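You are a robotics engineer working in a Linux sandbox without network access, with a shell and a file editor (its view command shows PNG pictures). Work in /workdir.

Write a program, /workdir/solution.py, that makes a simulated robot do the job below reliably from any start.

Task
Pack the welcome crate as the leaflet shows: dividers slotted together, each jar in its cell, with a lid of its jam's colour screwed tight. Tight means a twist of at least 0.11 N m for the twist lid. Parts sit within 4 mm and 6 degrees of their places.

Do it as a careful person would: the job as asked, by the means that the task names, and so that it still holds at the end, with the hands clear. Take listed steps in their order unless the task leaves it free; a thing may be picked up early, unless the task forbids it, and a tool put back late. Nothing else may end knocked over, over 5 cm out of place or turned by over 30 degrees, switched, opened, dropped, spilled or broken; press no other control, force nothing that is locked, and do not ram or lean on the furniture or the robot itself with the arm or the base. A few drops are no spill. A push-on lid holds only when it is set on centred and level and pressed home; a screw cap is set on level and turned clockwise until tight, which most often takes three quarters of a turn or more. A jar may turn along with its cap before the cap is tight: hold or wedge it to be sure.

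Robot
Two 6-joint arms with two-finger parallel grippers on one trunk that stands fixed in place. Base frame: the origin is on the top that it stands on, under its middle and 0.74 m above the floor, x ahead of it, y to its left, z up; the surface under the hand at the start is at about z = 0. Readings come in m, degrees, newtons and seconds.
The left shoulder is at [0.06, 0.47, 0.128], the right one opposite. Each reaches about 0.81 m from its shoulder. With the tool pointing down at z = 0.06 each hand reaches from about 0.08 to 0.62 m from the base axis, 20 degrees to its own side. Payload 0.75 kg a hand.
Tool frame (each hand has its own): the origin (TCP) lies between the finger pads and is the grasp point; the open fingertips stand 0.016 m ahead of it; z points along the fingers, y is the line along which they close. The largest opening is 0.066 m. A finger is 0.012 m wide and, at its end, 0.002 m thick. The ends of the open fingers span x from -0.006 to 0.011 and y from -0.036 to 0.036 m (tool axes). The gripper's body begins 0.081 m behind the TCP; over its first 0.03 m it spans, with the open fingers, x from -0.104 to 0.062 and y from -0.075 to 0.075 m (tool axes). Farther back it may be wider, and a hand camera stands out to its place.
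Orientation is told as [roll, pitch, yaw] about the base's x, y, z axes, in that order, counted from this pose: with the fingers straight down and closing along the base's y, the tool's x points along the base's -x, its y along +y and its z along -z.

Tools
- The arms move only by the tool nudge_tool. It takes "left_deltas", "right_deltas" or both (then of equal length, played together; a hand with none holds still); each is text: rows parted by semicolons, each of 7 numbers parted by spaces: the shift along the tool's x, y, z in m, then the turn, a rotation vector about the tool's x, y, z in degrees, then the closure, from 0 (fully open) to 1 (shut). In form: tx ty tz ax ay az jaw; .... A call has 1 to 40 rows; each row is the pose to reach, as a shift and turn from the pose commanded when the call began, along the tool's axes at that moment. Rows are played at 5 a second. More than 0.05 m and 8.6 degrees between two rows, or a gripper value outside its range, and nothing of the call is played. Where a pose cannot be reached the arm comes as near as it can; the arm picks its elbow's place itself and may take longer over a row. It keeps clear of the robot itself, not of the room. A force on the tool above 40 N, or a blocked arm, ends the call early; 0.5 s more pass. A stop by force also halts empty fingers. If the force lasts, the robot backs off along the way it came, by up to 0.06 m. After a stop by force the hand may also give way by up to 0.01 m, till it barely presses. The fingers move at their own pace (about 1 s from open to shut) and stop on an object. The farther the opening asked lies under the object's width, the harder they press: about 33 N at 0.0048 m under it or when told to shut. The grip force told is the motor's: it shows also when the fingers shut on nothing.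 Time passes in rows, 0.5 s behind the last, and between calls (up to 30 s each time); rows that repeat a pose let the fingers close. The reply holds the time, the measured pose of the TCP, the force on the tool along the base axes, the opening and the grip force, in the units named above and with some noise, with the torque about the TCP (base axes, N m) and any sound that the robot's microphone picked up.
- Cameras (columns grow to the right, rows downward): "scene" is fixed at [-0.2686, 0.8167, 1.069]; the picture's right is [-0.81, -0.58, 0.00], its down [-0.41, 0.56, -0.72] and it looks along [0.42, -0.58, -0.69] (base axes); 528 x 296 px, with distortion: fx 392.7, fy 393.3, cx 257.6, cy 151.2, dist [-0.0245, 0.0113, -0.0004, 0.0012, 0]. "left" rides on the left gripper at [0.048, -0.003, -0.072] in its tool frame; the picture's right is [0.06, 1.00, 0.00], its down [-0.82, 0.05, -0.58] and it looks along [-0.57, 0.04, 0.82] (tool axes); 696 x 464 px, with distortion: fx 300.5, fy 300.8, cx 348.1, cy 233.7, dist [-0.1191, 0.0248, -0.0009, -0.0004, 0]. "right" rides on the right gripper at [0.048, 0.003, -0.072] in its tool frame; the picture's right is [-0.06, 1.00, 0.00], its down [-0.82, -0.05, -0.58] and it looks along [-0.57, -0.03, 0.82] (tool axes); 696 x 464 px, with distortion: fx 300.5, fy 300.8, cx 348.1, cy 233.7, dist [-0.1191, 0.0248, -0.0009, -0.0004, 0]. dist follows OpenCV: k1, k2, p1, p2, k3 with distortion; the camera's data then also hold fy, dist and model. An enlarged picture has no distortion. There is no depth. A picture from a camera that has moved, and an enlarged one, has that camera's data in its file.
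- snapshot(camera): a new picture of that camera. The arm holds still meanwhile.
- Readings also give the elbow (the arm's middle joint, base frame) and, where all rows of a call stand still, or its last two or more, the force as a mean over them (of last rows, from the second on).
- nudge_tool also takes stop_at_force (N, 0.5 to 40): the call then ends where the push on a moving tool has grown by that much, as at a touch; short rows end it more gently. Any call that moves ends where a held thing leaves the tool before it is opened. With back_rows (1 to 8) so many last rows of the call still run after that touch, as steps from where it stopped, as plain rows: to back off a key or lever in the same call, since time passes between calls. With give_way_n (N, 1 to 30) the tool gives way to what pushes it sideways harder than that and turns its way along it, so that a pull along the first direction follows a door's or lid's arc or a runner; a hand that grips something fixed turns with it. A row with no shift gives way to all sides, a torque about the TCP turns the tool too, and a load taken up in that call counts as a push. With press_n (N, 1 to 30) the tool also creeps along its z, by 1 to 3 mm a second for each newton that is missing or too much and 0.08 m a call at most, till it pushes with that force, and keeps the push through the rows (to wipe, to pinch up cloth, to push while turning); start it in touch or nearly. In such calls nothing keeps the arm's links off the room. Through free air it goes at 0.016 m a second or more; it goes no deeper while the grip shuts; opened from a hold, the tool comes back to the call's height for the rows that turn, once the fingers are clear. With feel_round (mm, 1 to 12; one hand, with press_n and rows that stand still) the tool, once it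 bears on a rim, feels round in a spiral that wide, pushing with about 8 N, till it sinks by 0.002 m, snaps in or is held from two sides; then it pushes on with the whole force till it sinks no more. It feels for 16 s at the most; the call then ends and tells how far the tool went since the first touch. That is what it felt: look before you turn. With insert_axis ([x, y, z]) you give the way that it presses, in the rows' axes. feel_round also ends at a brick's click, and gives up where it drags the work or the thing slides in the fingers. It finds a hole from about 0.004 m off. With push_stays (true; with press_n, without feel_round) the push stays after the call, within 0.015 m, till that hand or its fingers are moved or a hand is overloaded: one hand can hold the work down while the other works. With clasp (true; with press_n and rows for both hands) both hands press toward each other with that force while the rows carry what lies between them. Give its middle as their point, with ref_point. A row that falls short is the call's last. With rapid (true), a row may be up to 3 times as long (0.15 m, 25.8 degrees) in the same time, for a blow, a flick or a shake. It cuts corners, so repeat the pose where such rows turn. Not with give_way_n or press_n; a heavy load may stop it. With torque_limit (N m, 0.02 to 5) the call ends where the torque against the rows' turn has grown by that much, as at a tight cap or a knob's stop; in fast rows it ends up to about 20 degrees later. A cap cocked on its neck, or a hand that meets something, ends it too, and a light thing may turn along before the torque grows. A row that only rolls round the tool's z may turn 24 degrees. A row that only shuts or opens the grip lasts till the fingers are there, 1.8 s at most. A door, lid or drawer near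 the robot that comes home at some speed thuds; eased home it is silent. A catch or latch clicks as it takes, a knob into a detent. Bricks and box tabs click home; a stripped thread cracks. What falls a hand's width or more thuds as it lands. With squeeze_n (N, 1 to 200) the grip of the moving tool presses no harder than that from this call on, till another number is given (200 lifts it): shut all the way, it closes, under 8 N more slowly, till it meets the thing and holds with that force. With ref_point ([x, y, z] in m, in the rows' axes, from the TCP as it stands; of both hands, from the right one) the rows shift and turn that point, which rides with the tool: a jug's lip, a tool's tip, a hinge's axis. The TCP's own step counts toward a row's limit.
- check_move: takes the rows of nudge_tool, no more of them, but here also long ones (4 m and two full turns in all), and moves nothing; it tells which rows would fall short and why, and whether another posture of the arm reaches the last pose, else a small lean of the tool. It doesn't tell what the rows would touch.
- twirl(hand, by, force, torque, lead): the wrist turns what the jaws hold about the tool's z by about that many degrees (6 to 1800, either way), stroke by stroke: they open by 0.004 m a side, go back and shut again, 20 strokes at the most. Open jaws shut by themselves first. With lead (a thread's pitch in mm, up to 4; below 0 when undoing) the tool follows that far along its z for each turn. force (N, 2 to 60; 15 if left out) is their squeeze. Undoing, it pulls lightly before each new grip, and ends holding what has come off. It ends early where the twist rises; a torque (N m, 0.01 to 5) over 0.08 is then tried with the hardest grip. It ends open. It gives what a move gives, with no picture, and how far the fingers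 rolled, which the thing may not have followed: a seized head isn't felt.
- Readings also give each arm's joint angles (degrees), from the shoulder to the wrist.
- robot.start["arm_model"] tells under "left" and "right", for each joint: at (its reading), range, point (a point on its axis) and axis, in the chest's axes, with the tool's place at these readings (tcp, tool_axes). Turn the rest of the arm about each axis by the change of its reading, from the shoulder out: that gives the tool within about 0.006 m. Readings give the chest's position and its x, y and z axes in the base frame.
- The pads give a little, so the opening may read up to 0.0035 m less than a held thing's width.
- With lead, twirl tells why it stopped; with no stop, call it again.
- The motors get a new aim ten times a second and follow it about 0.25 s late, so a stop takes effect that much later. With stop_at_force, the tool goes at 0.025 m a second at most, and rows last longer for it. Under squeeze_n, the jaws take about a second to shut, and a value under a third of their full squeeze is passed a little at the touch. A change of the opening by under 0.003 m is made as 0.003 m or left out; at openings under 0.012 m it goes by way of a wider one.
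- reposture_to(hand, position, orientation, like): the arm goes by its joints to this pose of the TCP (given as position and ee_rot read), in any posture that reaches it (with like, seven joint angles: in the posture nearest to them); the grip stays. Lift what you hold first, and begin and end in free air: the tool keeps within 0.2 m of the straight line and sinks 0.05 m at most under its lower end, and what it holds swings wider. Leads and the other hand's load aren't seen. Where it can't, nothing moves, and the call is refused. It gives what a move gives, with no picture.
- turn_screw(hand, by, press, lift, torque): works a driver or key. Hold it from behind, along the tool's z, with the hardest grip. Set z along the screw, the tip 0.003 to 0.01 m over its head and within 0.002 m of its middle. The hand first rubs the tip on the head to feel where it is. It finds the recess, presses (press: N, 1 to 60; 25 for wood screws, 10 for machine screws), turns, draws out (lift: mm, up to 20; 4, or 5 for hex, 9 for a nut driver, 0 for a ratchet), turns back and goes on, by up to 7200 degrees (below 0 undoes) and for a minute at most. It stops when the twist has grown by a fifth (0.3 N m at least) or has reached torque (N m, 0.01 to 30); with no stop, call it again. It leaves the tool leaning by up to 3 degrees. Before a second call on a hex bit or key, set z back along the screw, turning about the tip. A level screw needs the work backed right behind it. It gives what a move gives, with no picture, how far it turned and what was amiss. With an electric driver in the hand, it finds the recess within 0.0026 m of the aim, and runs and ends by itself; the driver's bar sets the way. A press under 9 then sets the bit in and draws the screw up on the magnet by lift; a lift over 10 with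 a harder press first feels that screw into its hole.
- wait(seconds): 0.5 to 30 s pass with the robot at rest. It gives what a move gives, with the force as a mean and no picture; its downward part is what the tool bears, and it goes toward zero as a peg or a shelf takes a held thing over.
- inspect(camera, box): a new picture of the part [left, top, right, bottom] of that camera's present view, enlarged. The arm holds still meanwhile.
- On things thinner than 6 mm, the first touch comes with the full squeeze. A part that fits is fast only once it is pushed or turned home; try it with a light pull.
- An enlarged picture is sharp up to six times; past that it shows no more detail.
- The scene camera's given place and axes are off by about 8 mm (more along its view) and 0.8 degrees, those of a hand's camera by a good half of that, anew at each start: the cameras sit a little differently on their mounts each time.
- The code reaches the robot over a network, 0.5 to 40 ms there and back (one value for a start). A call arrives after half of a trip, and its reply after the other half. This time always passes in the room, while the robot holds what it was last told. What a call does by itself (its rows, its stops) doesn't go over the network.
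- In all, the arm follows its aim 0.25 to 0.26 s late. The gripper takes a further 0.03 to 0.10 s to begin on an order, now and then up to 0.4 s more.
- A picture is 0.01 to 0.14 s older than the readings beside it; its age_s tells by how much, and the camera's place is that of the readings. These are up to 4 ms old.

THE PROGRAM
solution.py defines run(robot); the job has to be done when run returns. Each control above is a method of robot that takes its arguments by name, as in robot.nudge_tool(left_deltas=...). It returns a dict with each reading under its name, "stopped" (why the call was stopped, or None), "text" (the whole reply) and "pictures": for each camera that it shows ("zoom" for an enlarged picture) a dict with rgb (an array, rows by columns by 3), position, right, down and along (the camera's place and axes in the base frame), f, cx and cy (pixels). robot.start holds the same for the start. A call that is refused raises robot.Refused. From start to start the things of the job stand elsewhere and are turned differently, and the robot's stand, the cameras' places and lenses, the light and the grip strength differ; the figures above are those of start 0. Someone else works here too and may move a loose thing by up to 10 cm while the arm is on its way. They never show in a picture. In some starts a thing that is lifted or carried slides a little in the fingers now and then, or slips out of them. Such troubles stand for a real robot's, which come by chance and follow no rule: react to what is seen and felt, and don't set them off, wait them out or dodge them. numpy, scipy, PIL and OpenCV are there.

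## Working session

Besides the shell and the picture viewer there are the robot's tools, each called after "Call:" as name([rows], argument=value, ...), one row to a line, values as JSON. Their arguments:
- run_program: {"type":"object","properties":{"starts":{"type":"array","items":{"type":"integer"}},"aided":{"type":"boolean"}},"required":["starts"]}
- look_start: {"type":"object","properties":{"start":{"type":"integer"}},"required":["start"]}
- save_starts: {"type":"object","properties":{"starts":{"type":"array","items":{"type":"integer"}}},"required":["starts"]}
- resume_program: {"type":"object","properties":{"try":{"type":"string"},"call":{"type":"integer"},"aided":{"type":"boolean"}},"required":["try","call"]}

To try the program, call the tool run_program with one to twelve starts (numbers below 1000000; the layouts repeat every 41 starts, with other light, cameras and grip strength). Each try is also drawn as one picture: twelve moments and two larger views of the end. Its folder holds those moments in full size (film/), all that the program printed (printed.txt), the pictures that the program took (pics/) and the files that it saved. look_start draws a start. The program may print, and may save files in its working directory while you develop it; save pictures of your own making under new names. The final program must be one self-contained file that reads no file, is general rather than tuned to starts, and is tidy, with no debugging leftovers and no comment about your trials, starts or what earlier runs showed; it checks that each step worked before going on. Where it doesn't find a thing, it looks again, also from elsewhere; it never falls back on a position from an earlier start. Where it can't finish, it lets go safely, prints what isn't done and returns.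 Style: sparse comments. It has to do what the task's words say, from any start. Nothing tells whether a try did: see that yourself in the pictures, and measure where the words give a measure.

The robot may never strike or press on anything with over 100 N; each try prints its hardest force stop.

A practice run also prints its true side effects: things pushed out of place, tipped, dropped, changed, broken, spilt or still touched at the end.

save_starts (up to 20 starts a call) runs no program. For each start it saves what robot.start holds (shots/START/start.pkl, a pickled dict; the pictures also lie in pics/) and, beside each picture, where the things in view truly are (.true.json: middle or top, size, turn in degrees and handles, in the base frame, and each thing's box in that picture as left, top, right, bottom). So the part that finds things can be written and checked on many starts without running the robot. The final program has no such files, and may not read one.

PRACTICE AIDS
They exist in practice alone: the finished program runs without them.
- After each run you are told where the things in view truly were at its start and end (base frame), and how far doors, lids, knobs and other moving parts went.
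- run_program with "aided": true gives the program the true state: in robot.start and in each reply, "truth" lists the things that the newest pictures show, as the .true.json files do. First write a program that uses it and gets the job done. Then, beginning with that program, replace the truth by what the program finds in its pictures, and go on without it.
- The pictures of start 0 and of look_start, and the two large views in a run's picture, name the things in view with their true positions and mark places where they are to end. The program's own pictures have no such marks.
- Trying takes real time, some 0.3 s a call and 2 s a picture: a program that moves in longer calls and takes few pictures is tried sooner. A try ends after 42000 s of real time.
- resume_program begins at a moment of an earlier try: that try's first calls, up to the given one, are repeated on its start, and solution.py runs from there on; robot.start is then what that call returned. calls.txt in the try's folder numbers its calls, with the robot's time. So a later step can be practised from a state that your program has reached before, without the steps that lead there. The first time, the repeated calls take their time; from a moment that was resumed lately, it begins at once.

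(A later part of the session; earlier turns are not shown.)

```bash
cd /workdir && wc -l src/* dev/*.py && ls runs | tail -5
```

```text
   112 src/00_head.py
   292 src/10_arm.py
   125 src/20_view.py
   176 src/30_shapes.py
   168 src/40_finding.py
   112 src/50_world.py
   115 src/55_room.py
   261 src/60_worker.py
   228 src/65_plan.py
   291 src/70_handling.py
   146 src/80_packer.py
    14 dev/a1.py
    12 dev/a2.py
    29 dev/a3.py
    31 dev/a4.py
    14 dev/a5.py
     9 dev/a6.py
    11 dev/a7.py
    26 dev/a8.py
    39 dev/base.py
     6 dev/build.py
    21 dev/c1.py
    16 dev/c2.py
    21 dev/c3.py
    19 dev/d1.py
    25 dev/d10.py
    34 dev/d2.py
    21 dev/d3.py
    33 dev/d4.py
    11 dev/d5.py
    10 dev/d6.py
    12 dev/d7.py
    13 dev/d8.py
    13 dev/d9.py
    21 dev/e1.py
    30 dev/e10.py
    34 dev/e11.py
    37 dev/e12.py
    14 dev/e13.py
    33 dev/e2.py
    18 dev/e3.py
    25 dev/e4.py
    26 dev/e5.py
    17 dev/e6.py
    75 dev/e7.py
    28 dev/e8.py
     8 dev/e9.py
     9 dev/k1.py
    13 dev/k2.py
    40 dev/k3.py
    19 dev/k4.py
     3 dev/k5.py
    25 dev/kin.py
    47 dev/lib.py
    18 dev/mont.py
    15 dev/p1.py
    42 dev/p2.py
    22 dev/p3.py
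     3 dev/resume.py
    10 dev/s1.py
    61 dev/trace.py
    17 dev/truth.py
     7 dev/v1.py
     6 dev/v2.py
    68 dev/vis0.py
    43 dev/x0.py
    34 dev/x1.py
  3334 total
021_start36
021_start37
021_start38
021_start5
021_start9
```

```bash
cd /workdir && cat src/00_head.py src/10_arm.py
```

```text
"""Pack the welcome crate: dividers, jars by colour, then lids screwed tight.

The hand cameras calibrate the arms on the things they see, and every grasp and
insertion is aimed from a fresh picture and checked afterwards.
"""
from copy import copy
from itertools import permutations, product

import cv2
import numpy as np
from scipy.spatial.transform import Rotation

MM = 1e-3
DEG = np.pi / 180
EX, EY, EZ = np.eye(3)


# ---------------------------------------------------------------- geometry

def turn(vector):
    return cv2.Rodrigues(np.asarray(vector, float))[0]


def turn_vector(R):
    axis = np.array([R[2, 1] - R[1, 2], R[0, 2] - R[2, 0], R[1, 0] - R[0, 1]]) / 2
    sine, cosine = norm(axis), (np.trace(R) - 1) / 2
    if cosine < -0.9:
        return Rotation.from_matrix(R).as_rotvec()
    return axis * (np.arctan2(sine, cosine) / sine if sine > 1e-12 else 1)


def rx(a):
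    c, s = np.cos(a), np.sin(a)
    return np.array([[1, 0, 0], [0, c, -s], [0, s, c]])


def ry(a):
    c, s = np.cos(a), np.sin(a)
    return np.array([[c, 0, s], [0, 1, 0], [-s, 0, c]])


def rz(a):
    c, s = np.cos(a), np.sin(a)
    return np.array([[c, -s, 0], [s, c, 0], [0, 0, 1]])


def pose(p=(0, 0, 0), R=np.eye(3)):
    T = np.eye(4)
    T[:3, :3], T[:3, 3] = R, p
    return T


def flat(x, y, yaw=0.0, z=0.0):
    return pose((x, y, z), rz(yaw))


def inverse(T):
    return pose(-T[:3, :3].T @ T[:3, 3], T[:3, :3].T)


def apply(T, points):
    return np.asarray(points) @ T[:3, :3].T + T[:3, 3]


def shifted(T, step):
    return pose(T[:3, 3] + step, T[:3, :3])


def raised(T, height):
    return shifted(T, EZ * height)


def backed(T, distance):
    return shifted(T, -T[:3, 2] * distance)


def nudged(T, twist):
    """T shifted by twist[:3] and turned about its own origin by twist[3:]."""
    return pose(T[:3, 3] + twist[:3], turn(twist[3:]) @ T[:3, :3])


def difference(A, B):
    """The twist that takes B to A."""
    return np.r_[A[:3, 3] - B[:3, 3], turn_vector(A[:3, :3] @ B[:3, :3].T)]


def wrap(angle, period=2 * np.pi):
    return (angle + period / 2) % period - period / 2


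def yaw_of(T):
    return np.arctan2(T[1, 0] - T[0, 1], T[0, 0] + T[1, 1])


def tilt_of(T):
    return np.arccos(np.clip(T[2, 2], -1, 1))


def norm(v):
    return np.linalg.norm(v, axis=-1)


def unit(v):
    return v / (norm(v)[..., None] + 1e-12)


def apart(A, B):
    return norm(A[:2, 3] - B[:2, 3])


def corners(low, high):
    return np.array(list(product(*zip(low, high))), float)


# ---------------------------------------------------------------- arms

UPPER_ARM, UPPER_BEND = np.hypot(0.05955, 0.3), np.arctan2(0.05955, 0.3)
FOREARM, HAND, STRETCH = 0.3, 0.1998, 0.601
TOOL = np.array([[0, 0, 1.], [0, 1, 0], [-1, 0, 0]])
DOWN = np.diag([-1., 1, -1])
JOINT_LOW = np.array([-170, -98, 24, -120, 12, -168]) * DEG
JOINT_HIGH = np.array([170, 66, 172, 120, 121, 168]) * DEG
STIFFNESS = np.array([80, 130, 225, 65, 72, 12.])
STILL = np.array([.04, .06, .05, .1, .1, .1]) * DEG
OPEN = 0.066
TIP = 0.016

# Calibration of an arm: joint offsets, sag of shoulder and elbow, shift of the base,
# the camera's shift and turn on the hand, and the tilt of the base.
OFFSET, SAG, BASE, MOUNT, TILT = slice(0, 6), slice(6, 8), slice(8, 11), slice(11, 17), slice(17, 19)
CALIBRATION_SPREAD = np.r_[np.array([1, .4, .5, 3, 1.5, 3, .4, .6]) * DEG, [1.5 * MM, 1.5 * MM, 1 * MM],
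                           [5 * MM] * 3, [0.4 * DEG] * 3, [0.35 * DEG] * 2]


class Trouble(Exception):
    """A step did not work out."""


class Slipped(Trouble):
    """What the hand held has left it."""


def hand_down(yaw, lean=0.0):
    """Tool axes with the fingers down, leaning by a turn about their closing line."""
    return rz(yaw) @ ry(-lean) @ DOWN


def line(start, goal, step=0.025):
    twist = difference(goal, start)
    count = int(max(norm(twist[:3]) / step, norm(twist[3:]) / (6 * DEG)) + 0.98)
    return [nudged(start, twist * k / count) for k in range(1, count + 1)] or [goal]


def yaw_and_swing(R):
    yaw = yaw_of(R @ DOWN)
    return yaw, turn_vector(rz(-yaw) @ R @ DOWN)


class Arm:
    """One arm. Poses are true ones; joint angles are as the motors read them."""

    def __init__(self, link, name):
        self.link, self.name = link, name
        self.side = 1 if name == "right" else -1
        self.shoulder = np.add(link.start["arm_model"][name]["point"][1],
                               link.start["chest position"])
        self.calibration = np.zeros(len(CALIBRATION_SPREAD))
        self.mount = inverse(self.reading()) @ camera_pose(link.start["pictures"][name])
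        self.aim, self.adrift = None, True
        self.jaw = 0.0
        self.empty()

    def empty(self):
        self.held_width, self.load, self.carried = 0.0, 0.0, np.zeros((0, 3))

    def chain(self, q):
        heading = rz(q[0])
        elbow = self.shoulder + heading @ ry(q[1] + UPPER_BEND)[:, 2] * UPPER_ARM
        forearm = heading @ ry(q[1] + q[2] - np.pi / 2)
        wrist = elbow + forearm[:, 0] * FOREARM
        R = forearm @ rx(q[3]) @ ry(q[4]) @ rx(q[5]) @ TOOL
        return elbow, wrist, pose(wrist + R[:, 2] * HAND, R)

    def forward(self, q):
        return self.chain(q)[2]

    def backward(self, T):
        w = T[:3, 3] - T[:3, 2] * HAND - self.shoulder
        heading, r = np.arctan2(w[1], w[0]), np.hypot(w[0], w[1])
        d = np.hypot(r, w[2])
        c = np.clip((UPPER_ARM ** 2 + d * d - FOREARM ** 2) / (2 * UPPER_ARM * d), -1, 1)
        upper = np.pi / 2 - np.arctan2(w[2], r) - np.arccos(c)
        pitch = np.arctan2(UPPER_ARM * np.cos(upper) - w[2], r - UPPER_ARM * np.sin(upper))
        M = (rz(heading) @ ry(pitch)).T @ T[:3, :3] @ TOOL.T
        return np.array([heading, upper - UPPER_BEND, pitch + np.pi / 2 - upper + UPPER_BEND,
                         np.arctan2(M[1, 0], -M[2, 0]), np.arccos(np.clip(M[0, 0], -1, 1)),
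                         np.arctan2(M[0, 1], M[0, 2])])

    def jacobian(self, q):
        T = self.forward(q)
        return np.array([difference(self.forward(q + d), T) / 1e-6 for d in np.eye(6) * 1e-6]).T

    def joint_error(self, q, calibration):
        fore = np.sin(q[1] + q[2])
        upper = np.sin(q[1] + UPPER_BEND)
        error = calibration[OFFSET].copy()
        error[1:3] += calibration[SAG] * [0.55 * upper + 0.45 * fore - 0.7, fore - 0.9]
        return error

    def footing(self, calibration):
        """The move from where the base is said to be to where it is."""
        foot, R = self.shoulder * [1, 1, 0], turn([*calibration[TILT], 0])
        return pose(foot - R @ foot + calibration[BASE], R)

    def hand_at(self, q, calibration=None):
        c = self.calibration if calibration is None else calibration
        return self.footing(c) @ self.forward(q + self.joint_error(q, c))

    def camera_on_hand(self, calibration=None):
        return nudged(self.mount, (self.calibration if calibration is None else calibration)[MOUNT])

    def camera_at(self, q, calibration=None):
        return self.hand_at(q, calibration) @ self.camera_on_hand(calibration)

    def camera_slope(self, q):
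        """How the camera's pose at q follows each entry of the calibration."""
        camera = self.camera_at(q)
        return np.array([difference(self.camera_at(q, self.calibration + d), camera) / 1e-6
                         for d in np.eye(len(self.calibration)) * 1e-6]).T

    def joints_for(self, T):
        q = self.backward(inverse(self.footing(self.calibration)) @ T)
        return q - self.joint_error(q, self.calibration)

    def margin(self, T):
        """The least angle that any joint has left at T; negative when out of reach."""
        q = self.joints_for(T)
        return min((q - JOINT_LOW).min(), (JOINT_HIGH - q).min())

    def slack(self, wrists):
        return STRETCH - norm(wrists - self.shoulder)

    def heading(self, point):
        return np.arctan2(point[1] - self.shoulder[1], point[0] - self.shoulder[0])

    def value(self, key):
        return self.link.last[f"{self.name}_{key}"]

    def reading(self):
        R = Rotation.from_euler("xyz", self.value("ee_rot"), degrees=True).as_matrix()
        return pose(self.value("position"), R @ DOWN)

    @property
    def q(self):
        return self.backward(self.reading())

    @property
    def hand(self):
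        return self.hand_at(self.q)

    @property
    def width(self):
        return self.value("grip_width")

    def yield_under(self, q, force):
        """How far the joints' aims must lead for the hand to push with this force."""
        return self.jacobian(q)[:3].T @ force / STIFFNESS

    def aim_for(self, q, step, force=None):
        """The aim that brings the joints to q against friction, after the given step."""
        reach = norm((self.forward(q)[:3, 3] - self.shoulder)[:2])
        rising = np.array([-.15, .15, -.15, -.25, -.25, -.2]) * DEG
        falling = np.array([.17, .3 + 4.8 * reach, .8, .25, .25, .25]) * DEG
        aim = q - (rising + falling) / 2 + (falling - rising) / 2 * np.tanh(step / STILL / 2)
        force = EZ * self.load + (0 if force is None else force)
        return aim + self.yield_under(q, force) if force.any() else aim

    def resync(self, T=None):
        """Go by the joints to a pose in free air, which makes the commanded pose known."""
        q = self.q if T is None else self.joints_for(T)
        aim = self.forward(self.aim_for(q, q - self.q))
        like = np.insert(self.backward(aim) / DEG * [self.side, 1, 1, self.side, 1, self.side], 2, 0)
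        angles = Rotation.from_matrix(aim[:3, :3] @ DOWN).as_euler("xyz", degrees=True)
        self.link.call("reposture_to", hand=self.name, position=aim[:3, 3].tolist(),
                       orientation=angles.tolist(), like=like.tolist())
        self.aim, self.adrift = aim, False

    def rows(self, poses):
        steps = [inverse(self.aim) @ T for T in poses]
        rows = [[*S[:3, 3], *turn_vector(S[:3, :3]) / DEG, self.jaw] for S in steps]
        return {f"{self.name}_deltas": ";".join(" ".join(f"{x:.6f}" for x in row) for row in rows)}

    def may_follow(self, poses):
        """Whether the robot would let the hand go this way."""
        poses = [self.forward(self.joints_for(T)) for T in poses[::-1 - len(poses) // 40][::-1]]
        return "would fall short" not in self.link.call("check_move", **self.rows(poses))["text"]

    def play(self, aims, **options):
        """Send the joints through these aims, a row for each. False if that was cut short."""
        poses, before = [], self.backward(self.aim)
        for aim in aims:
            step = difference(self.forward(aim), self.forward(before))
            count = int(max(norm(step[:3]) / 0.044, norm(step[3:]) / (7.8 * DEG))) + 1
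            poses += [self.forward(before + (aim - before) * k / count) for k in range(1, count + 1)]
            before = aim
        for first in range(0, len(poses), 40):
            part = poses[first:first + 40]
            reply = self.link.call("nudge_tool", **self.rows(part), **options)
            cut_short = bool(reply["stopped"]) or "hand out of reach" in reply["text"]
            if cut_short:
                note("CUT", [l for l in reply["text"].split("\n") if "stopped" in l or "of reach" in l], self.hand[:3, 3] * 1e3)  #D
            self.aim = self.forward(self.aim_for(self.q, np.zeros(6))) if cut_short else part[-1]
            self.adrift |= cut_short
            if self.width < self.held_width * 0.6:
                self.empty()
                raise Slipped("it slipped out of the fingers")
            if cut_short:
                return False
        return True

    def follow(self, poses, force=None, **options):
        aims, before = [], self.q
        for T in poses:
            q = self.joints_for(T)
            aims.append(self.aim_for(q, q - before, force))
            before = q
        return self.play(aims, **options)

    def press(self, poses, force):
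        """Follow the poses while bearing down with this force, turning clockwise if at all."""
        aims = []
        for q in map(self.joints_for, poses):
            step = np.linalg.solve(self.jacobian(q), [0, 0, -2 * MM, 0, 0, -DEG])
            aims.append(self.aim_for(q, step, -EZ * force))
        return self.play(aims)

    def twist(self):
        """The clockwise torque of the wrist, from its reading and from how far it trails."""
        lag = self.backward(self.aim)[5] - self.q[5]
        return (self.value("ft_torque")[2] + lag * STIFFNESS[5]) / 2

    def arc(self, start, goal):
        """Poses from start to goal, swinging round the shoulder."""
        def polar(T):
            heading = self.heading(T[:3, 3])
            yaw, swing = yaw_and_swing(T[:3, :3])
            roll = self.joints_for(T)[5]
            return np.r_[heading, norm((T[:3, 3] - self.shoulder)[:2]), T[2, 3],
                         wrap(yaw - heading + roll) - roll, swing]
        a, b = polar(start), polar(goal)
        d = np.abs(b - a)
        count = int(max(np.hypot(d[0] * max(a[1], b[1]), norm(d[1:3])) / 0.03,
                        (abs(b[0] + b[3] - a[0] - a[3]) + norm(d[4:])) / (7 * DEG),
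                        d[3] / (10 * DEG))) + 1
        poses = []
        for t in np.arange(1, count + 3) / (count + 2):
            v = a + (b - a) * (0.6 * t + 0.2 * (1 - np.cos(np.pi * t)))
            place = self.shoulder * [1, 1, 0] + rz(v[0]) @ [v[1], 0, v[2]]
            poses.append(pose(place, rz(v[0] + v[3]) @ turn(v[4:]) @ DOWN))
        return poses

    def settle(self, goal, across=0.6 * MM, upright=1.0 * MM, tries=6):
        """Correct until the hand is at goal; a joint that stays short gets more lead."""
        target, lead, before = self.joints_for(goal), np.zeros(6), np.zeros(6)
        for _ in range(tries):
            error, step = difference(goal, self.hand), target - self.q
            if norm(error[:2]) < across and abs(error[2]) < upright and norm(error[3:]) < 0.5 * DEG:
                break
            lead, before = np.where(step * before > 0, np.clip(lead + step, -DEG, DEG), 0), step
            if not self.play([self.aim_for(target, step) + lead] * 2):
                break
        return difference(goal, self.hand)[:3]

    def grip(self, opening, **options):
        """Open or shut the fingers, the hand resting where it is."""
        self.jaw = float(np.clip(1 - opening / OPEN, 0, 1))
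        self.play([self.aim_for(self.q, np.zeros(6))] * 5, **options)
        for _ in range(4):
            before = self.width
            self.link.call("wait", seconds=0.5)
            if abs(self.width - before) < 0.3 * MM:
                break


class Link:
    """The robot, with its latest readings kept."""

    def __init__(self, robot):
        self.robot, self.start, self.last = robot, robot.start, robot.start

    def call(self, name, **arguments):
        try:
            reply = getattr(self.robot, name)(**arguments)
        except self.robot.Refused as refusal:
            raise Trouble(f"{name} was refused: {refusal}") from None
        if "left_position" in reply:
            self.last = reply
        return reply


def camera_pose(picture):
    axes = np.array([picture["right"], picture["down"], picture["along"]], float).T
    u, _, v = np.linalg.svd(axes)
    return pose(picture["position"], u @ v)
```

```bash
cd /workdir && cat src/20_view.py src/30_shapes.py src/40_finding.py
```

```text
# ---------------------------------------------------------------- pictures

# Cross sections of a finger: z, x from, x to, and y from, y to beyond the half opening.
FINGER = np.array([[16, -1.7, 8.35, 0, 2.3], [0, -6.9, 11.3, 1.5, 9.5], [-20, -20, 15, 3, 21],
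                   [-38, -27, 23, 4, 28], [-50, -30, 30, 5, 32], [-62, -29, 28, 5, 32],
                   [-80, -25, 24, 5, 32]]) * MM


# Hue from, hue to, least saturation, least brightness, and a typical colour.
COLOURS = {"table": (195, 235, .2, .12, (60, 100, 150)),
           "damson": (245, 315, .3, .08, (125, 60, 175)),
           "gooseberry": (56, 172, .26, .12, (50, 150, 70)),
           "marmalade": (8, 46, .45, .3, (225, 125, 40)),
           "wood": (12, 52, .14, .18, (190, 160, 110)),
           "brown": (8, 34, .35, .13, (130, 80, 40))}
JAMS = ("damson", "gooseberry", "marmalade")


def ramp(x, middle, width):
    return np.clip((x - middle) / width + 0.5, 0, 1)


def finger_sections(opening):
    return np.array([[[(x, side * (opening / 2 + y), z) for x in (x0, x1) for y in (y0, y1)]
                      for z, x0, x1, y0, y1 in FINGER] for side in (1, -1)])


class View:
    """A picture with its camera. A hand camera's pose follows its arm's calibration."""

    def __init__(self, picture, arm=None):
        self.picture, self.rgb = picture, np.ascontiguousarray(picture["rgb"])
        self.size = np.array(self.rgb.shape[1::-1])
        self.focal = np.array([picture["f"], picture.get("fy", picture["f"])], float)
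        self.centre = np.array([picture["cx"], picture["cy"]], float)
        self.dist = np.array(picture.get("dist", [0] * 5), float)
        self.arm, self.camera = arm, camera_pose(picture)
        self.smooth = cv2.GaussianBlur(self.rgb.astype(np.float32), (0, 0), 0.7)
        self.open = np.ones(self.rgb.shape[:2], np.uint8)
        self.hsv = cv2.cvtColor(self.smooth / 255, cv2.COLOR_RGB2HSV)
        if arm:
            self.q, self.opening, self.carried = arm.q, arm.width, arm.carried
            self.refresh()

    def refresh(self):
        self.camera = self.arm.camera_at(self.q)
        self.hand = self.arm.hand_at(self.q)
        hidden = np.zeros_like(self.open)
        for finger in finger_sections(self.opening):
            for k in range(len(finger) - 1):
                self.fill(hidden, apply(self.hand, finger[k:k + 2].reshape(-1, 3)))
        for side in (1, -1):
            base = corners((-0.02, self.opening / 2 + 0.012, -0.08), (0.017, self.opening / 2 + 0.056, -0.042))
            self.fill(hidden, apply(self.hand, base * [1, side, 1]))
        self.open = 1 - cv2.dilate(hidden, np.ones((7, 7), np.uint8))
        if len(self.carried):
            self.fill(hidden, apply(self.hand, self.carried))
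        self.clear = self.open * (1 - cv2.dilate(hidden, np.ones((25, 25), np.uint8))) if len(self.carried) else self.open

    def moved_to(self, hand):
        """The same camera on a hand at another pose, to tell what it would show."""
        view = copy(self)
        view.camera = hand @ self.arm.camera_on_hand()
        return view

    @property
    def eye(self):
        return self.camera[:3, 3]

    def pixels(self, points):
        c = (np.asarray(points) - self.eye) @ self.camera[:3, :3]
        n = c[..., :2] / np.maximum(c[..., 2:], 1e-3)
        x, y = n[..., 0], n[..., 1]
        r2 = np.minimum(x * x + y * y, 4)
        k1, k2, p1, p2, k3 = self.dist
        skew = np.stack([2 * p1 * x * y + p2 * (r2 + 2 * x * x),
                         p1 * (r2 + 2 * y * y) + 2 * p2 * x * y], -1)
        return (n * (1 + r2 * (k1 + r2 * (k2 + r2 * k3)))[..., None] + skew) * self.focal + self.centre

    def rays(self, pixels):
        n = ((np.asarray(pixels, float) - self.centre) / self.focal).reshape(-1, 1, 2)
        n = cv2.undistortPointsIter(n, np.eye(3), self.dist, None, None, (3, 30, 1e-9))[:, 0]
        return np.c_[n, np.ones(len(n))] @ self.camera[:3, :3].T

    def on_plane(self, pixels, z):
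        d = self.rays(pixels)
        return self.eye + d * ((z - self.eye[2]) / np.minimum(d[:, 2], -1e-3))[:, None]

    def at(self, image, pixels):
        """The image at these pixels, zero outside."""
        q = np.clip(pixels, -1e4, 1e4).astype(np.float32)
        grid = q.reshape(-1, q.shape[-2], 2)
        values = cv2.remap(image, grid, None, cv2.INTER_LINEAR)
        return values.reshape(q.shape[:-1] + image.shape[2:])

    def shows(self, points, mask=None):
        return self.at(self.open if mask is None else mask, self.pixels(points)) > 0

    def fill(self, image, points, value=1):
        hull = cv2.convexHull(np.clip(self.pixels(points) * 16, -1e6, 1e6).astype(np.int32))
        return cv2.fillConvexPoly(image, hull, value, shift=4)

    def likeness(self, name, pixels=None):
        """How well the picture has the named look, from 0 to 1."""
        hsv = self.hsv if pixels is None else self.at(self.hsv, pixels)
        hue, saturation, value = np.moveaxis(hsv, -1, 0)
        if name == "glass":
            return ramp(-saturation, -0.36, 0.2) * ramp(value, 0.3, 0.15)
        if name.startswith("not "):
            return 1 - self.likeness(name[4:], pixels)
        low, high, least, darkest, _ = COLOURS[name]
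        return (ramp(hue, low, 6) * ramp(-hue, -high, 6) * ramp(saturation, least, 0.12)
                * ramp(value, darkest, 0.08))

    def contrast(self, name, pixels):
        """A measure, linear in the picture, that steps up where the named thing begins."""
        rgb = self.at(self.smooth, pixels)
        if name == "rim":
            return -rgb.min(-1)
        if name == "dark":
            return -rgb.mean(-1)
        table, colour = unit(np.array(COLOURS["table"][4])), np.array(COLOURS[name][4])
        return rgb @ unit(colour - table * (colour @ table))


# ---------------------------------------------------------------- shapes

CRATE_HALF, CRATE_HEIGHT, WALL, FLOOR = np.array([98, 67]) * MM, 46 * MM, 8 * MM, 6 * MM
PITCH = 62 * MM
LONG, SHORT, THICK, DIVIDER_HEIGHT = 179 * MM, 117 * MM, 6 * MM, 38 * MM
RACK_PITCH, RACK_FLOOR, RACK_TOP = 40 * MM, 8 * MM, 19 * MM
JAR_RADIUS, JAR_HEIGHT, NECK = 26 * MM, 66 * MM, 21 * MM
MOUTH, JAM = np.array([18.75, 65.7]) * MM, np.array([19.8, 54]) * MM
LID_RADIUS, LID_HEIGHT = 24.5 * MM, 12 * MM


def ring(radius, z, count=48):
    """Points on a level circle, with the directions along it."""
    a = np.arange(count) * 2 * np.pi / count
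    c, s, zero = np.cos(a), np.sin(a), np.zeros(count)
    return np.c_[radius * c, radius * s, zero + z], np.c_[-s, c, zero]


def segment(a, b, step):
    a, b = np.asarray(a, float), np.asarray(b, float)
    count = max(int(norm(b - a) / step), 4)
    t = (np.arange(count)[:, None] + 1) / (count + 1)
    return a + (b - a) * t, np.tile(unit(b - a), (count, 1))


def joined(parts):
    return [np.concatenate(arrays) for arrays in zip(*parts)]


def box_edges(low, high, step):
    c = corners(low, high)
    return joined(segment(c[i], c[i | bit], step) for i in range(8) for bit in (1, 2, 4) if not i & bit)


def silhouette(points, along, hull, eye):
    """The edge points that bound a convex body as seen from eye, with their outward directions."""
    normal = unit(np.cross(along, points - eye))
    side = normal @ (hull - eye).T
    low, high = side.min(1), side.max(1)
    keep = np.minimum(-low, high) < 0.03 * MM
    return points[keep], along[keep], (normal * np.sign(-low - high)[:, None])[keep]


def through_box(eye, points, low, high):
    """Where the lines from eye (at 0) to the points (at 1) enter a box; inf where they miss it."""
    d = points - eye + 1e-12
    a, b = (low - eye) / d, (high - eye) / d
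    enter, leave = np.minimum(a, b).max(-1), np.maximum(a, b).min(-1)
    return np.where(enter < leave, enter, np.inf)


def level_with(eye, points, z):
    return eye + (points - eye) * ((z - eye[2]) / (points[:, 2] - eye[2]))[:, None]


class Shape:
    """How a kind of thing looks.

    Its outline has `colour` inward and `ground` outward of it (mm); `edge` names the contrast
    across it. It is searched for on the plane z = `level`, in steps of `grain`, and has to
    score `least`. It looks the same again after a turn by `period`, or any turn if that is 0.
    """

    def sharp_outline(self, eye):
        return self.outline(eye)

    def confirmed(self, view, T):
        return True


class Lid(Shape):
    kind, ground, level, size, grain, period = "lid", "table", 8 * MM, 45 * MM, 1 * MM, 0
    inward, outward, least = (2, 5, 10, 16), (3, 5, 7), 0.7
    low, high = np.array([[-20, -20, 0], [20, 20, 12]]) * MM

    def __init__(self, colour):
        self.colour = self.edge = colour
        self.edges = joined(ring(r * MM, z * MM) for r, z in ((24.55, 0.3), (24.3, 11.2), (23.4, 12)))

    def outline(self, eye):
        return silhouette(*self.edges, self.edges[0], eye)


class Jar(Shape):
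    """An open jar, known by the patch of jam inside its bright rim."""
    kind, ground, level, size, grain, period = "jar", "glass", 62 * MM, 35 * MM, 1 * MM, 0
    inward, outward, least, edge = (1.5, 4, 8), (1, 2), 0.4, "rim"
    low, high = np.array([[-22, -22, 0], [22, 22, 66]]) * MM

    def __init__(self, colour):
        self.colour = colour

    def arc(self, eye, circle, within):
        points, along = ring(*circle, 64)
        keep = norm(level_with(eye, points, within[1])[:, :2]) < within[0]
        return points[keep], along[keep], np.cross(along, EZ)[keep]

    def outline(self, eye):
        return joined([self.arc(eye, MOUTH, JAM), self.arc(eye, JAM, MOUTH)])

    def sharp_outline(self, eye):
        """Seen steeply, the jam's far edge blurs into the glass of the neck."""
        slanting = norm(eye[:2]) > 0.6 * (eye[2] - JAR_HEIGHT)
        return self.outline(eye) if slanting else self.arc(eye, MOUTH, JAM + [1 * MM, 0])

    def confirmed(self, view, T):
        jam, rim, beyond = (apply(T, ring(r * MM, z * MM)[0]) for r, z in ((8, 59), (19.9, 66), (27, 66)))
        shown = view.shows(rim) & view.shows(beyond)
        jam, rim, beyond = (view.contrast("rim", view.pixels(p))[shown] for p in (jam, rim, beyond))
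        return shown.sum() > 12 and np.median(jam - rim) > 35 and np.median(beyond - rim) > 10


class Crate(Shape):
    """The crate, with the places in it that have their divider, jar and lid."""
    kind, ground, level, size, grain, period = "crate", "not wood", 30 * MM, 170 * MM, 3 * MM, np.pi
    inward, outward, least, colour, edge = (4, 9, 18), (5, 10, 15), 0.45, "wood", "wood"
    low, high = np.r_[-CRATE_HALF, 0], np.r_[CRATE_HALF, CRATE_HEIGHT]

    def __init__(self):
        self.edges = box_edges(self.low, self.high, 4 * MM)
        self.dividers, self.jars, self.lids = [], [], []

    def outline(self, eye):
        return silhouette(*self.edges, corners(self.low, self.high), eye)


class Divider(Shape):
    kind, colour, edge, period = "divider", "brown", "brown", np.pi

    def __init__(self, length):
        self.length = length
        self.low = np.array([-length / 2, -THICK / 2, 0])
        self.high = np.array([length / 2, THICK / 2, DIVIDER_HEIGHT])

    def outline(self, eye):
        return silhouette(*box_edges(self.low, self.high, 1.2 * MM), corners(self.low, self.high), eye)


class Rack(Shape):
    """The stand with the dividers that are still in it; the long one is at +y."""
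    kind, ground, level, size, grain, period = "rack", "not brown", 40 * MM, 150 * MM, 2 * MM, 2 * np.pi
    inward, outward, least, colour, edge = (2, 4), (4, 7), 0.5, "brown", "brown"
    low, high = np.array([[-60, -45, 0], [60, 45, 46]]) * MM

    def __init__(self):
        self.holds = {1: LONG, 0: SHORT, -1: SHORT}

    def boxes(self):
        return [(np.array([-length / 2, slot * RACK_PITCH - THICK / 2, RACK_TOP]),
                 np.array([length / 2, slot * RACK_PITCH + THICK / 2, RACK_FLOOR + DIVIDER_HEIGHT]))
                for slot, length in self.holds.items()]

    def outline(self, eye):
        points, along, out = joined(silhouette(*box_edges(*box, 3 * MM), corners(*box), eye)
                                    for box in self.boxes())
        keep = points[:, 2] > RACK_TOP + 2 * MM
        for box in self.boxes():
            keep &= np.isinf(through_box(eye, points + out * 2 * MM, *box))
        return points[keep], along[keep], out[keep]


class Fingers(Shape):
    """The ends of the open fingers, in the tool frame."""
    kind, edge, period = "fingers", "dark", 2 * np.pi

    def outline(self, eye):
        parts = []
        for finger in finger_sections(OPEN):
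            tip, above = finger[:2]
            for a, b in ((tip[0], tip[2]), (tip[3], above[3]), (tip[0], above[0])):
                points, along = segment(a, b, 1 * MM)
                normal = unit(np.cross(along, points - eye))
                parts.append((points, along, normal * np.sign(normal @ (a - finger[:2].mean((0, 1))))[:, None]))
        return joined(parts)


# ---------------------------------------------------------------- finding things

STANDING = np.array([10 * MM, 10 * MM, 6 * MM, 2 * DEG, 2 * DEG, 6 * DEG])
SIGHTING_FLOOR = np.array([.25 * MM] * 3 + [.12 * DEG] * 3 + [0.4])
PIXEL_NOISE = 0.7


class Sighting:
    """A shape fitted to the edges of one picture, starting from a guess with some spread."""

    def __init__(self, view, shape, guess, spread, reach, start=None, clear=None):
        self.shape, self.arm, self.q = shape, view.arm, view.q
        self.pose = guess if start is None else start
        self.seen, self.agrees, self.doubt = 0.0, 0.0, spread
        scale = view.focal[0] / norm(guess[:3, 3] - view.eye)
        reach = max(reach * scale, 3)
        mask = view.open if clear is None else view.open & clear
        for reach in [*np.geomspace(reach, 2.5, int(np.log2(reach)) + 1), 2.5]:
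            if not self.find_edges(view, reach, mask):
                self.agrees = 0.0
                return
            for _ in range(3):
                J, miss = self.misses(view)
                weight = 1 / (1 + (miss / max(0.6, reach / 4)) ** 2) / PIXEL_NOISE ** 2
                pull = difference(self.pose, guess) / spread ** 2
                normal = J.T @ (J * weight[:, None]) + np.diag(spread ** -2.0)
                self.pose = nudged(self.pose, -np.linalg.solve(normal, J.T @ (weight * miss) + pull))
        J, miss = self.misses(view)
        self.agrees = np.sum(np.abs(miss) < max(1.0, 0.5 * MM * scale)) / self.tried
        self.doubt = np.sqrt(np.diag(np.linalg.inv(normal)))
        self.relative = inverse(view.camera) @ self.pose
        R = np.linalg.qr(np.c_[J, np.ones(len(J)), miss] * np.sqrt(weight)[:, None], "r")[:7]
        noise = np.linalg.cholesky(np.eye(7) + R[:, :7] * SIGHTING_FLOOR ** 2 @ R[:, :7].T)
        R = np.linalg.solve(noise, R)
        self.gain, self.rest = R[:, :6], R[:, 7]

    def find_edges(self, view, reach, mask):
        points, along, out = self.shape.sharp_outline(apply(inverse(self.pose), view.eye))
        if len(points) < 10:
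            return False
        at, ahead, outside = (view.pixels(apply(self.pose, points + d * 1e-4)) for d in (0, along, out))
        tangent = unit(ahead - at)
        normal = tangent[:, ::-1] * [-1, 1]
        normal *= np.sign((normal * (outside - at)).sum(1))[:, None]
        steps = np.arange(-reach - 1, reach + 1.01, 0.5)
        lines = at[:, None] + normal[:, None] * steps[:, None]
        visible = view.at(mask, lines) > 0
        profile = sum(view.contrast(self.shape.edge, lines + tangent[:, None] * d) for d in (-1.2, 0, 1.2)) / 3
        fall = (profile[:, :-4] - profile[:, 4:]) * (visible[:, :-4] & visible[:, 4:])
        steps = steps[2:-2]
        best = np.clip((fall * (1 - 0.4 * (steps / reach) ** 2)).argmax(1), 1, len(steps) - 2)
        rows = np.arange(len(at))
        a, b, c = (fall[rows, best + k] for k in (-1, 0, 1))
        offset = steps[best] + 0.25 * np.clip((c - a) / np.maximum(2 * b - a - c, 1e-6), -2, 2)
        shown = visible[rows, best] & visible[rows, best + 4] & visible[:, len(steps) // 2 + 2]
        self.tried, self.seen = shown.sum(), shown.mean()
        if self.tried < 10:
            return False
        good = shown & (b > max(4, 0.25 * np.median(b[shown])))
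        self.points, self.normal = points[good], normal[good]
        self.edges = (at + normal * offset[:, None])[good]
        return good.sum() >= 10

    def misses(self, view):
        """How far the outline lies outside the edges found, and how that follows the pose."""
        points = apply(self.pose, self.points)
        at = view.pixels(points + np.r_[[np.zeros(3)], np.eye(3) * 1e-5][:, None])
        miss = ((at - self.edges) * self.normal).sum(-1)
        slope = (miss[1:] - miss[0]).T / 1e-5
        return np.c_[slope, np.cross(points - self.pose[:3, 3], slope)], miss[0]

    def covers(self, view, point):
        eye, point = apply(inverse(self.pose), [view.eye, point])
        return np.isfinite(through_box(eye, point, self.shape.low, self.shape.high))


def match(view, shape, centre, radius, yaws):
    """The best place of a standing shape near centre, by the colours on both sides of its outline."""
    inner, outer = int(shape.size / shape.grain), int((shape.size + radius) / shape.grain)
    y, x = np.mgrid[-outer:outer + 1, -outer:outer + 1] * shape.grain
    pixels = view.pixels(np.stack([x + centre[0], y + centre[1], 0 * x + shape.level], -1))
    shown = view.at(view.open, pixels) > 0
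    maps = [np.where(shown, view.likeness(name, pixels), 0.3).astype(np.float32)
            for name in (shape.colour, shape.ground)]
    best = 0.0, flat(*centre[:2])
    for yaw in yaws:
        eye = apply(inverse(flat(*centre[:2], yaw)), view.eye)
        points, _, out = shape.outline(eye)
        if len(points) < 10:
            continue
        on, off = (level_with(eye, p, shape.level) @ rz(yaw).T for p in (points, points + out * MM))
        score = 1
        for image, depths in zip(maps, (-np.array(shape.inward), np.array(shape.outward))):
            spots = (on + (off - on) * depths[:, None, None]).reshape(-1, 3) / shape.grain
            spots = np.clip(np.round(spots).astype(int) + inner, 0, 2 * inner)
            kernel = np.zeros((2 * inner + 1,) * 2, np.float32)
            np.add.at(kernel, (spots[:, 1], spots[:, 0]), 1 / len(spots))
            score = score * cv2.matchTemplate(image, kernel, cv2.TM_CCORR)
        _, top, _, spot = cv2.minMaxLoc(score)
        if top > best[0]:
            best = top, flat(*(centre[:2] + (np.array(spot) - outer + inner) * shape.grain), yaw)
    return best


def in_range(view, point, farthest=0.52, steepest=58 * DEG):
    d = view.eye - point
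    return (norm(d) < farthest) & (d[..., 2] > norm(d) * np.cos(steepest))


def round_patches(view, shape):
    """The middles of patches that have a round thing's colour and about its size."""
    depth = cv2.distanceTransform((view.likeness(shape.colour) > 0.5) * view.open, cv2.DIST_L2, 5)
    rows, columns = np.nonzero((depth > 4) & (depth >= cv2.dilate(depth, np.ones((15, 15)))))
    found = []
    if len(rows):
        for point, radius in zip(view.on_plane(np.c_[columns, rows], shape.level), depth[rows, columns]):
            radius *= (point - view.eye) @ view.camera[:3, 2] / view.focal[0]
            if 6 * MM < radius < 36 * MM and in_range(view, point) and all(norm(point - p) > 12 * MM for p in found):
                found.append(point)
    return found


def large_patches(view, shape):
    mask = cv2.morphologyEx((view.likeness(shape.colour) > 0.5) * view.open, cv2.MORPH_CLOSE, np.ones((21, 21)))
    _, _, stats, middles = cv2.connectedComponentsWithStats(mask)
    found = []
    for area, point in zip(stats[1:, 4], view.on_plane(middles, shape.level)[1:]):
        area = area * ((point - view.eye) @ view.camera[:3, 2] / view.focal[0]) ** 2
        if area > (shape.size / 5) ** 2 and in_range(view, point, 0.58, 62 * DEG):
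            found.append(point)
    return found


def on_table(view, T, radius):
    around = apply(flat(*T[:2, 3]), ring(radius, 0)[0])
    shown = view.shows(around)
    return shown.sum() > 8 and view.likeness("table", view.pixels(around))[shown].mean() > 0.3


def sight(view, shape, known=()):
    """Every thing of this shape that the picture shows on the table, besides the known sightings."""
    found = []
    for point in large_patches(view, shape) if shape.period else round_patches(view, shape):
        if any(s.covers(view, point) for s in known):
            continue
        if shape.period:
            score, T = match(view, shape, point, 0.075, np.arange(0, shape.period, 7.5 * DEG))
            if score > 0.3:
                score, T = match(view, shape, T[:2, 3], 0.02, yaw_of(T) + np.arange(-6, 7, 2) * DEG)
        else:
            score, T = match(view, shape, point, 0.012, [0])
        if score < shape.least or not on_table(view, T, shape.size * 0.9 if shape.period else 0.045):
            continue
        sighting = Sighting(view, shape, T, STANDING, 3 * shape.grain)
        sighting.score = score
        if sighting.agrees > 0.65 and sighting.seen > 0.5 and shape.confirmed(view, sighting.pose):
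            found.append(sighting)
    found.sort(key=lambda s: -s.score * s.agrees)
    return [s for k, s in enumerate(found) if all(apart(s.pose, t.pose) > 0.04 for t in found[:k])]


def sight_all(view, shapes):
    found = []
    for shape in shapes:
        found += sight(view, shape, found)
    return found
```

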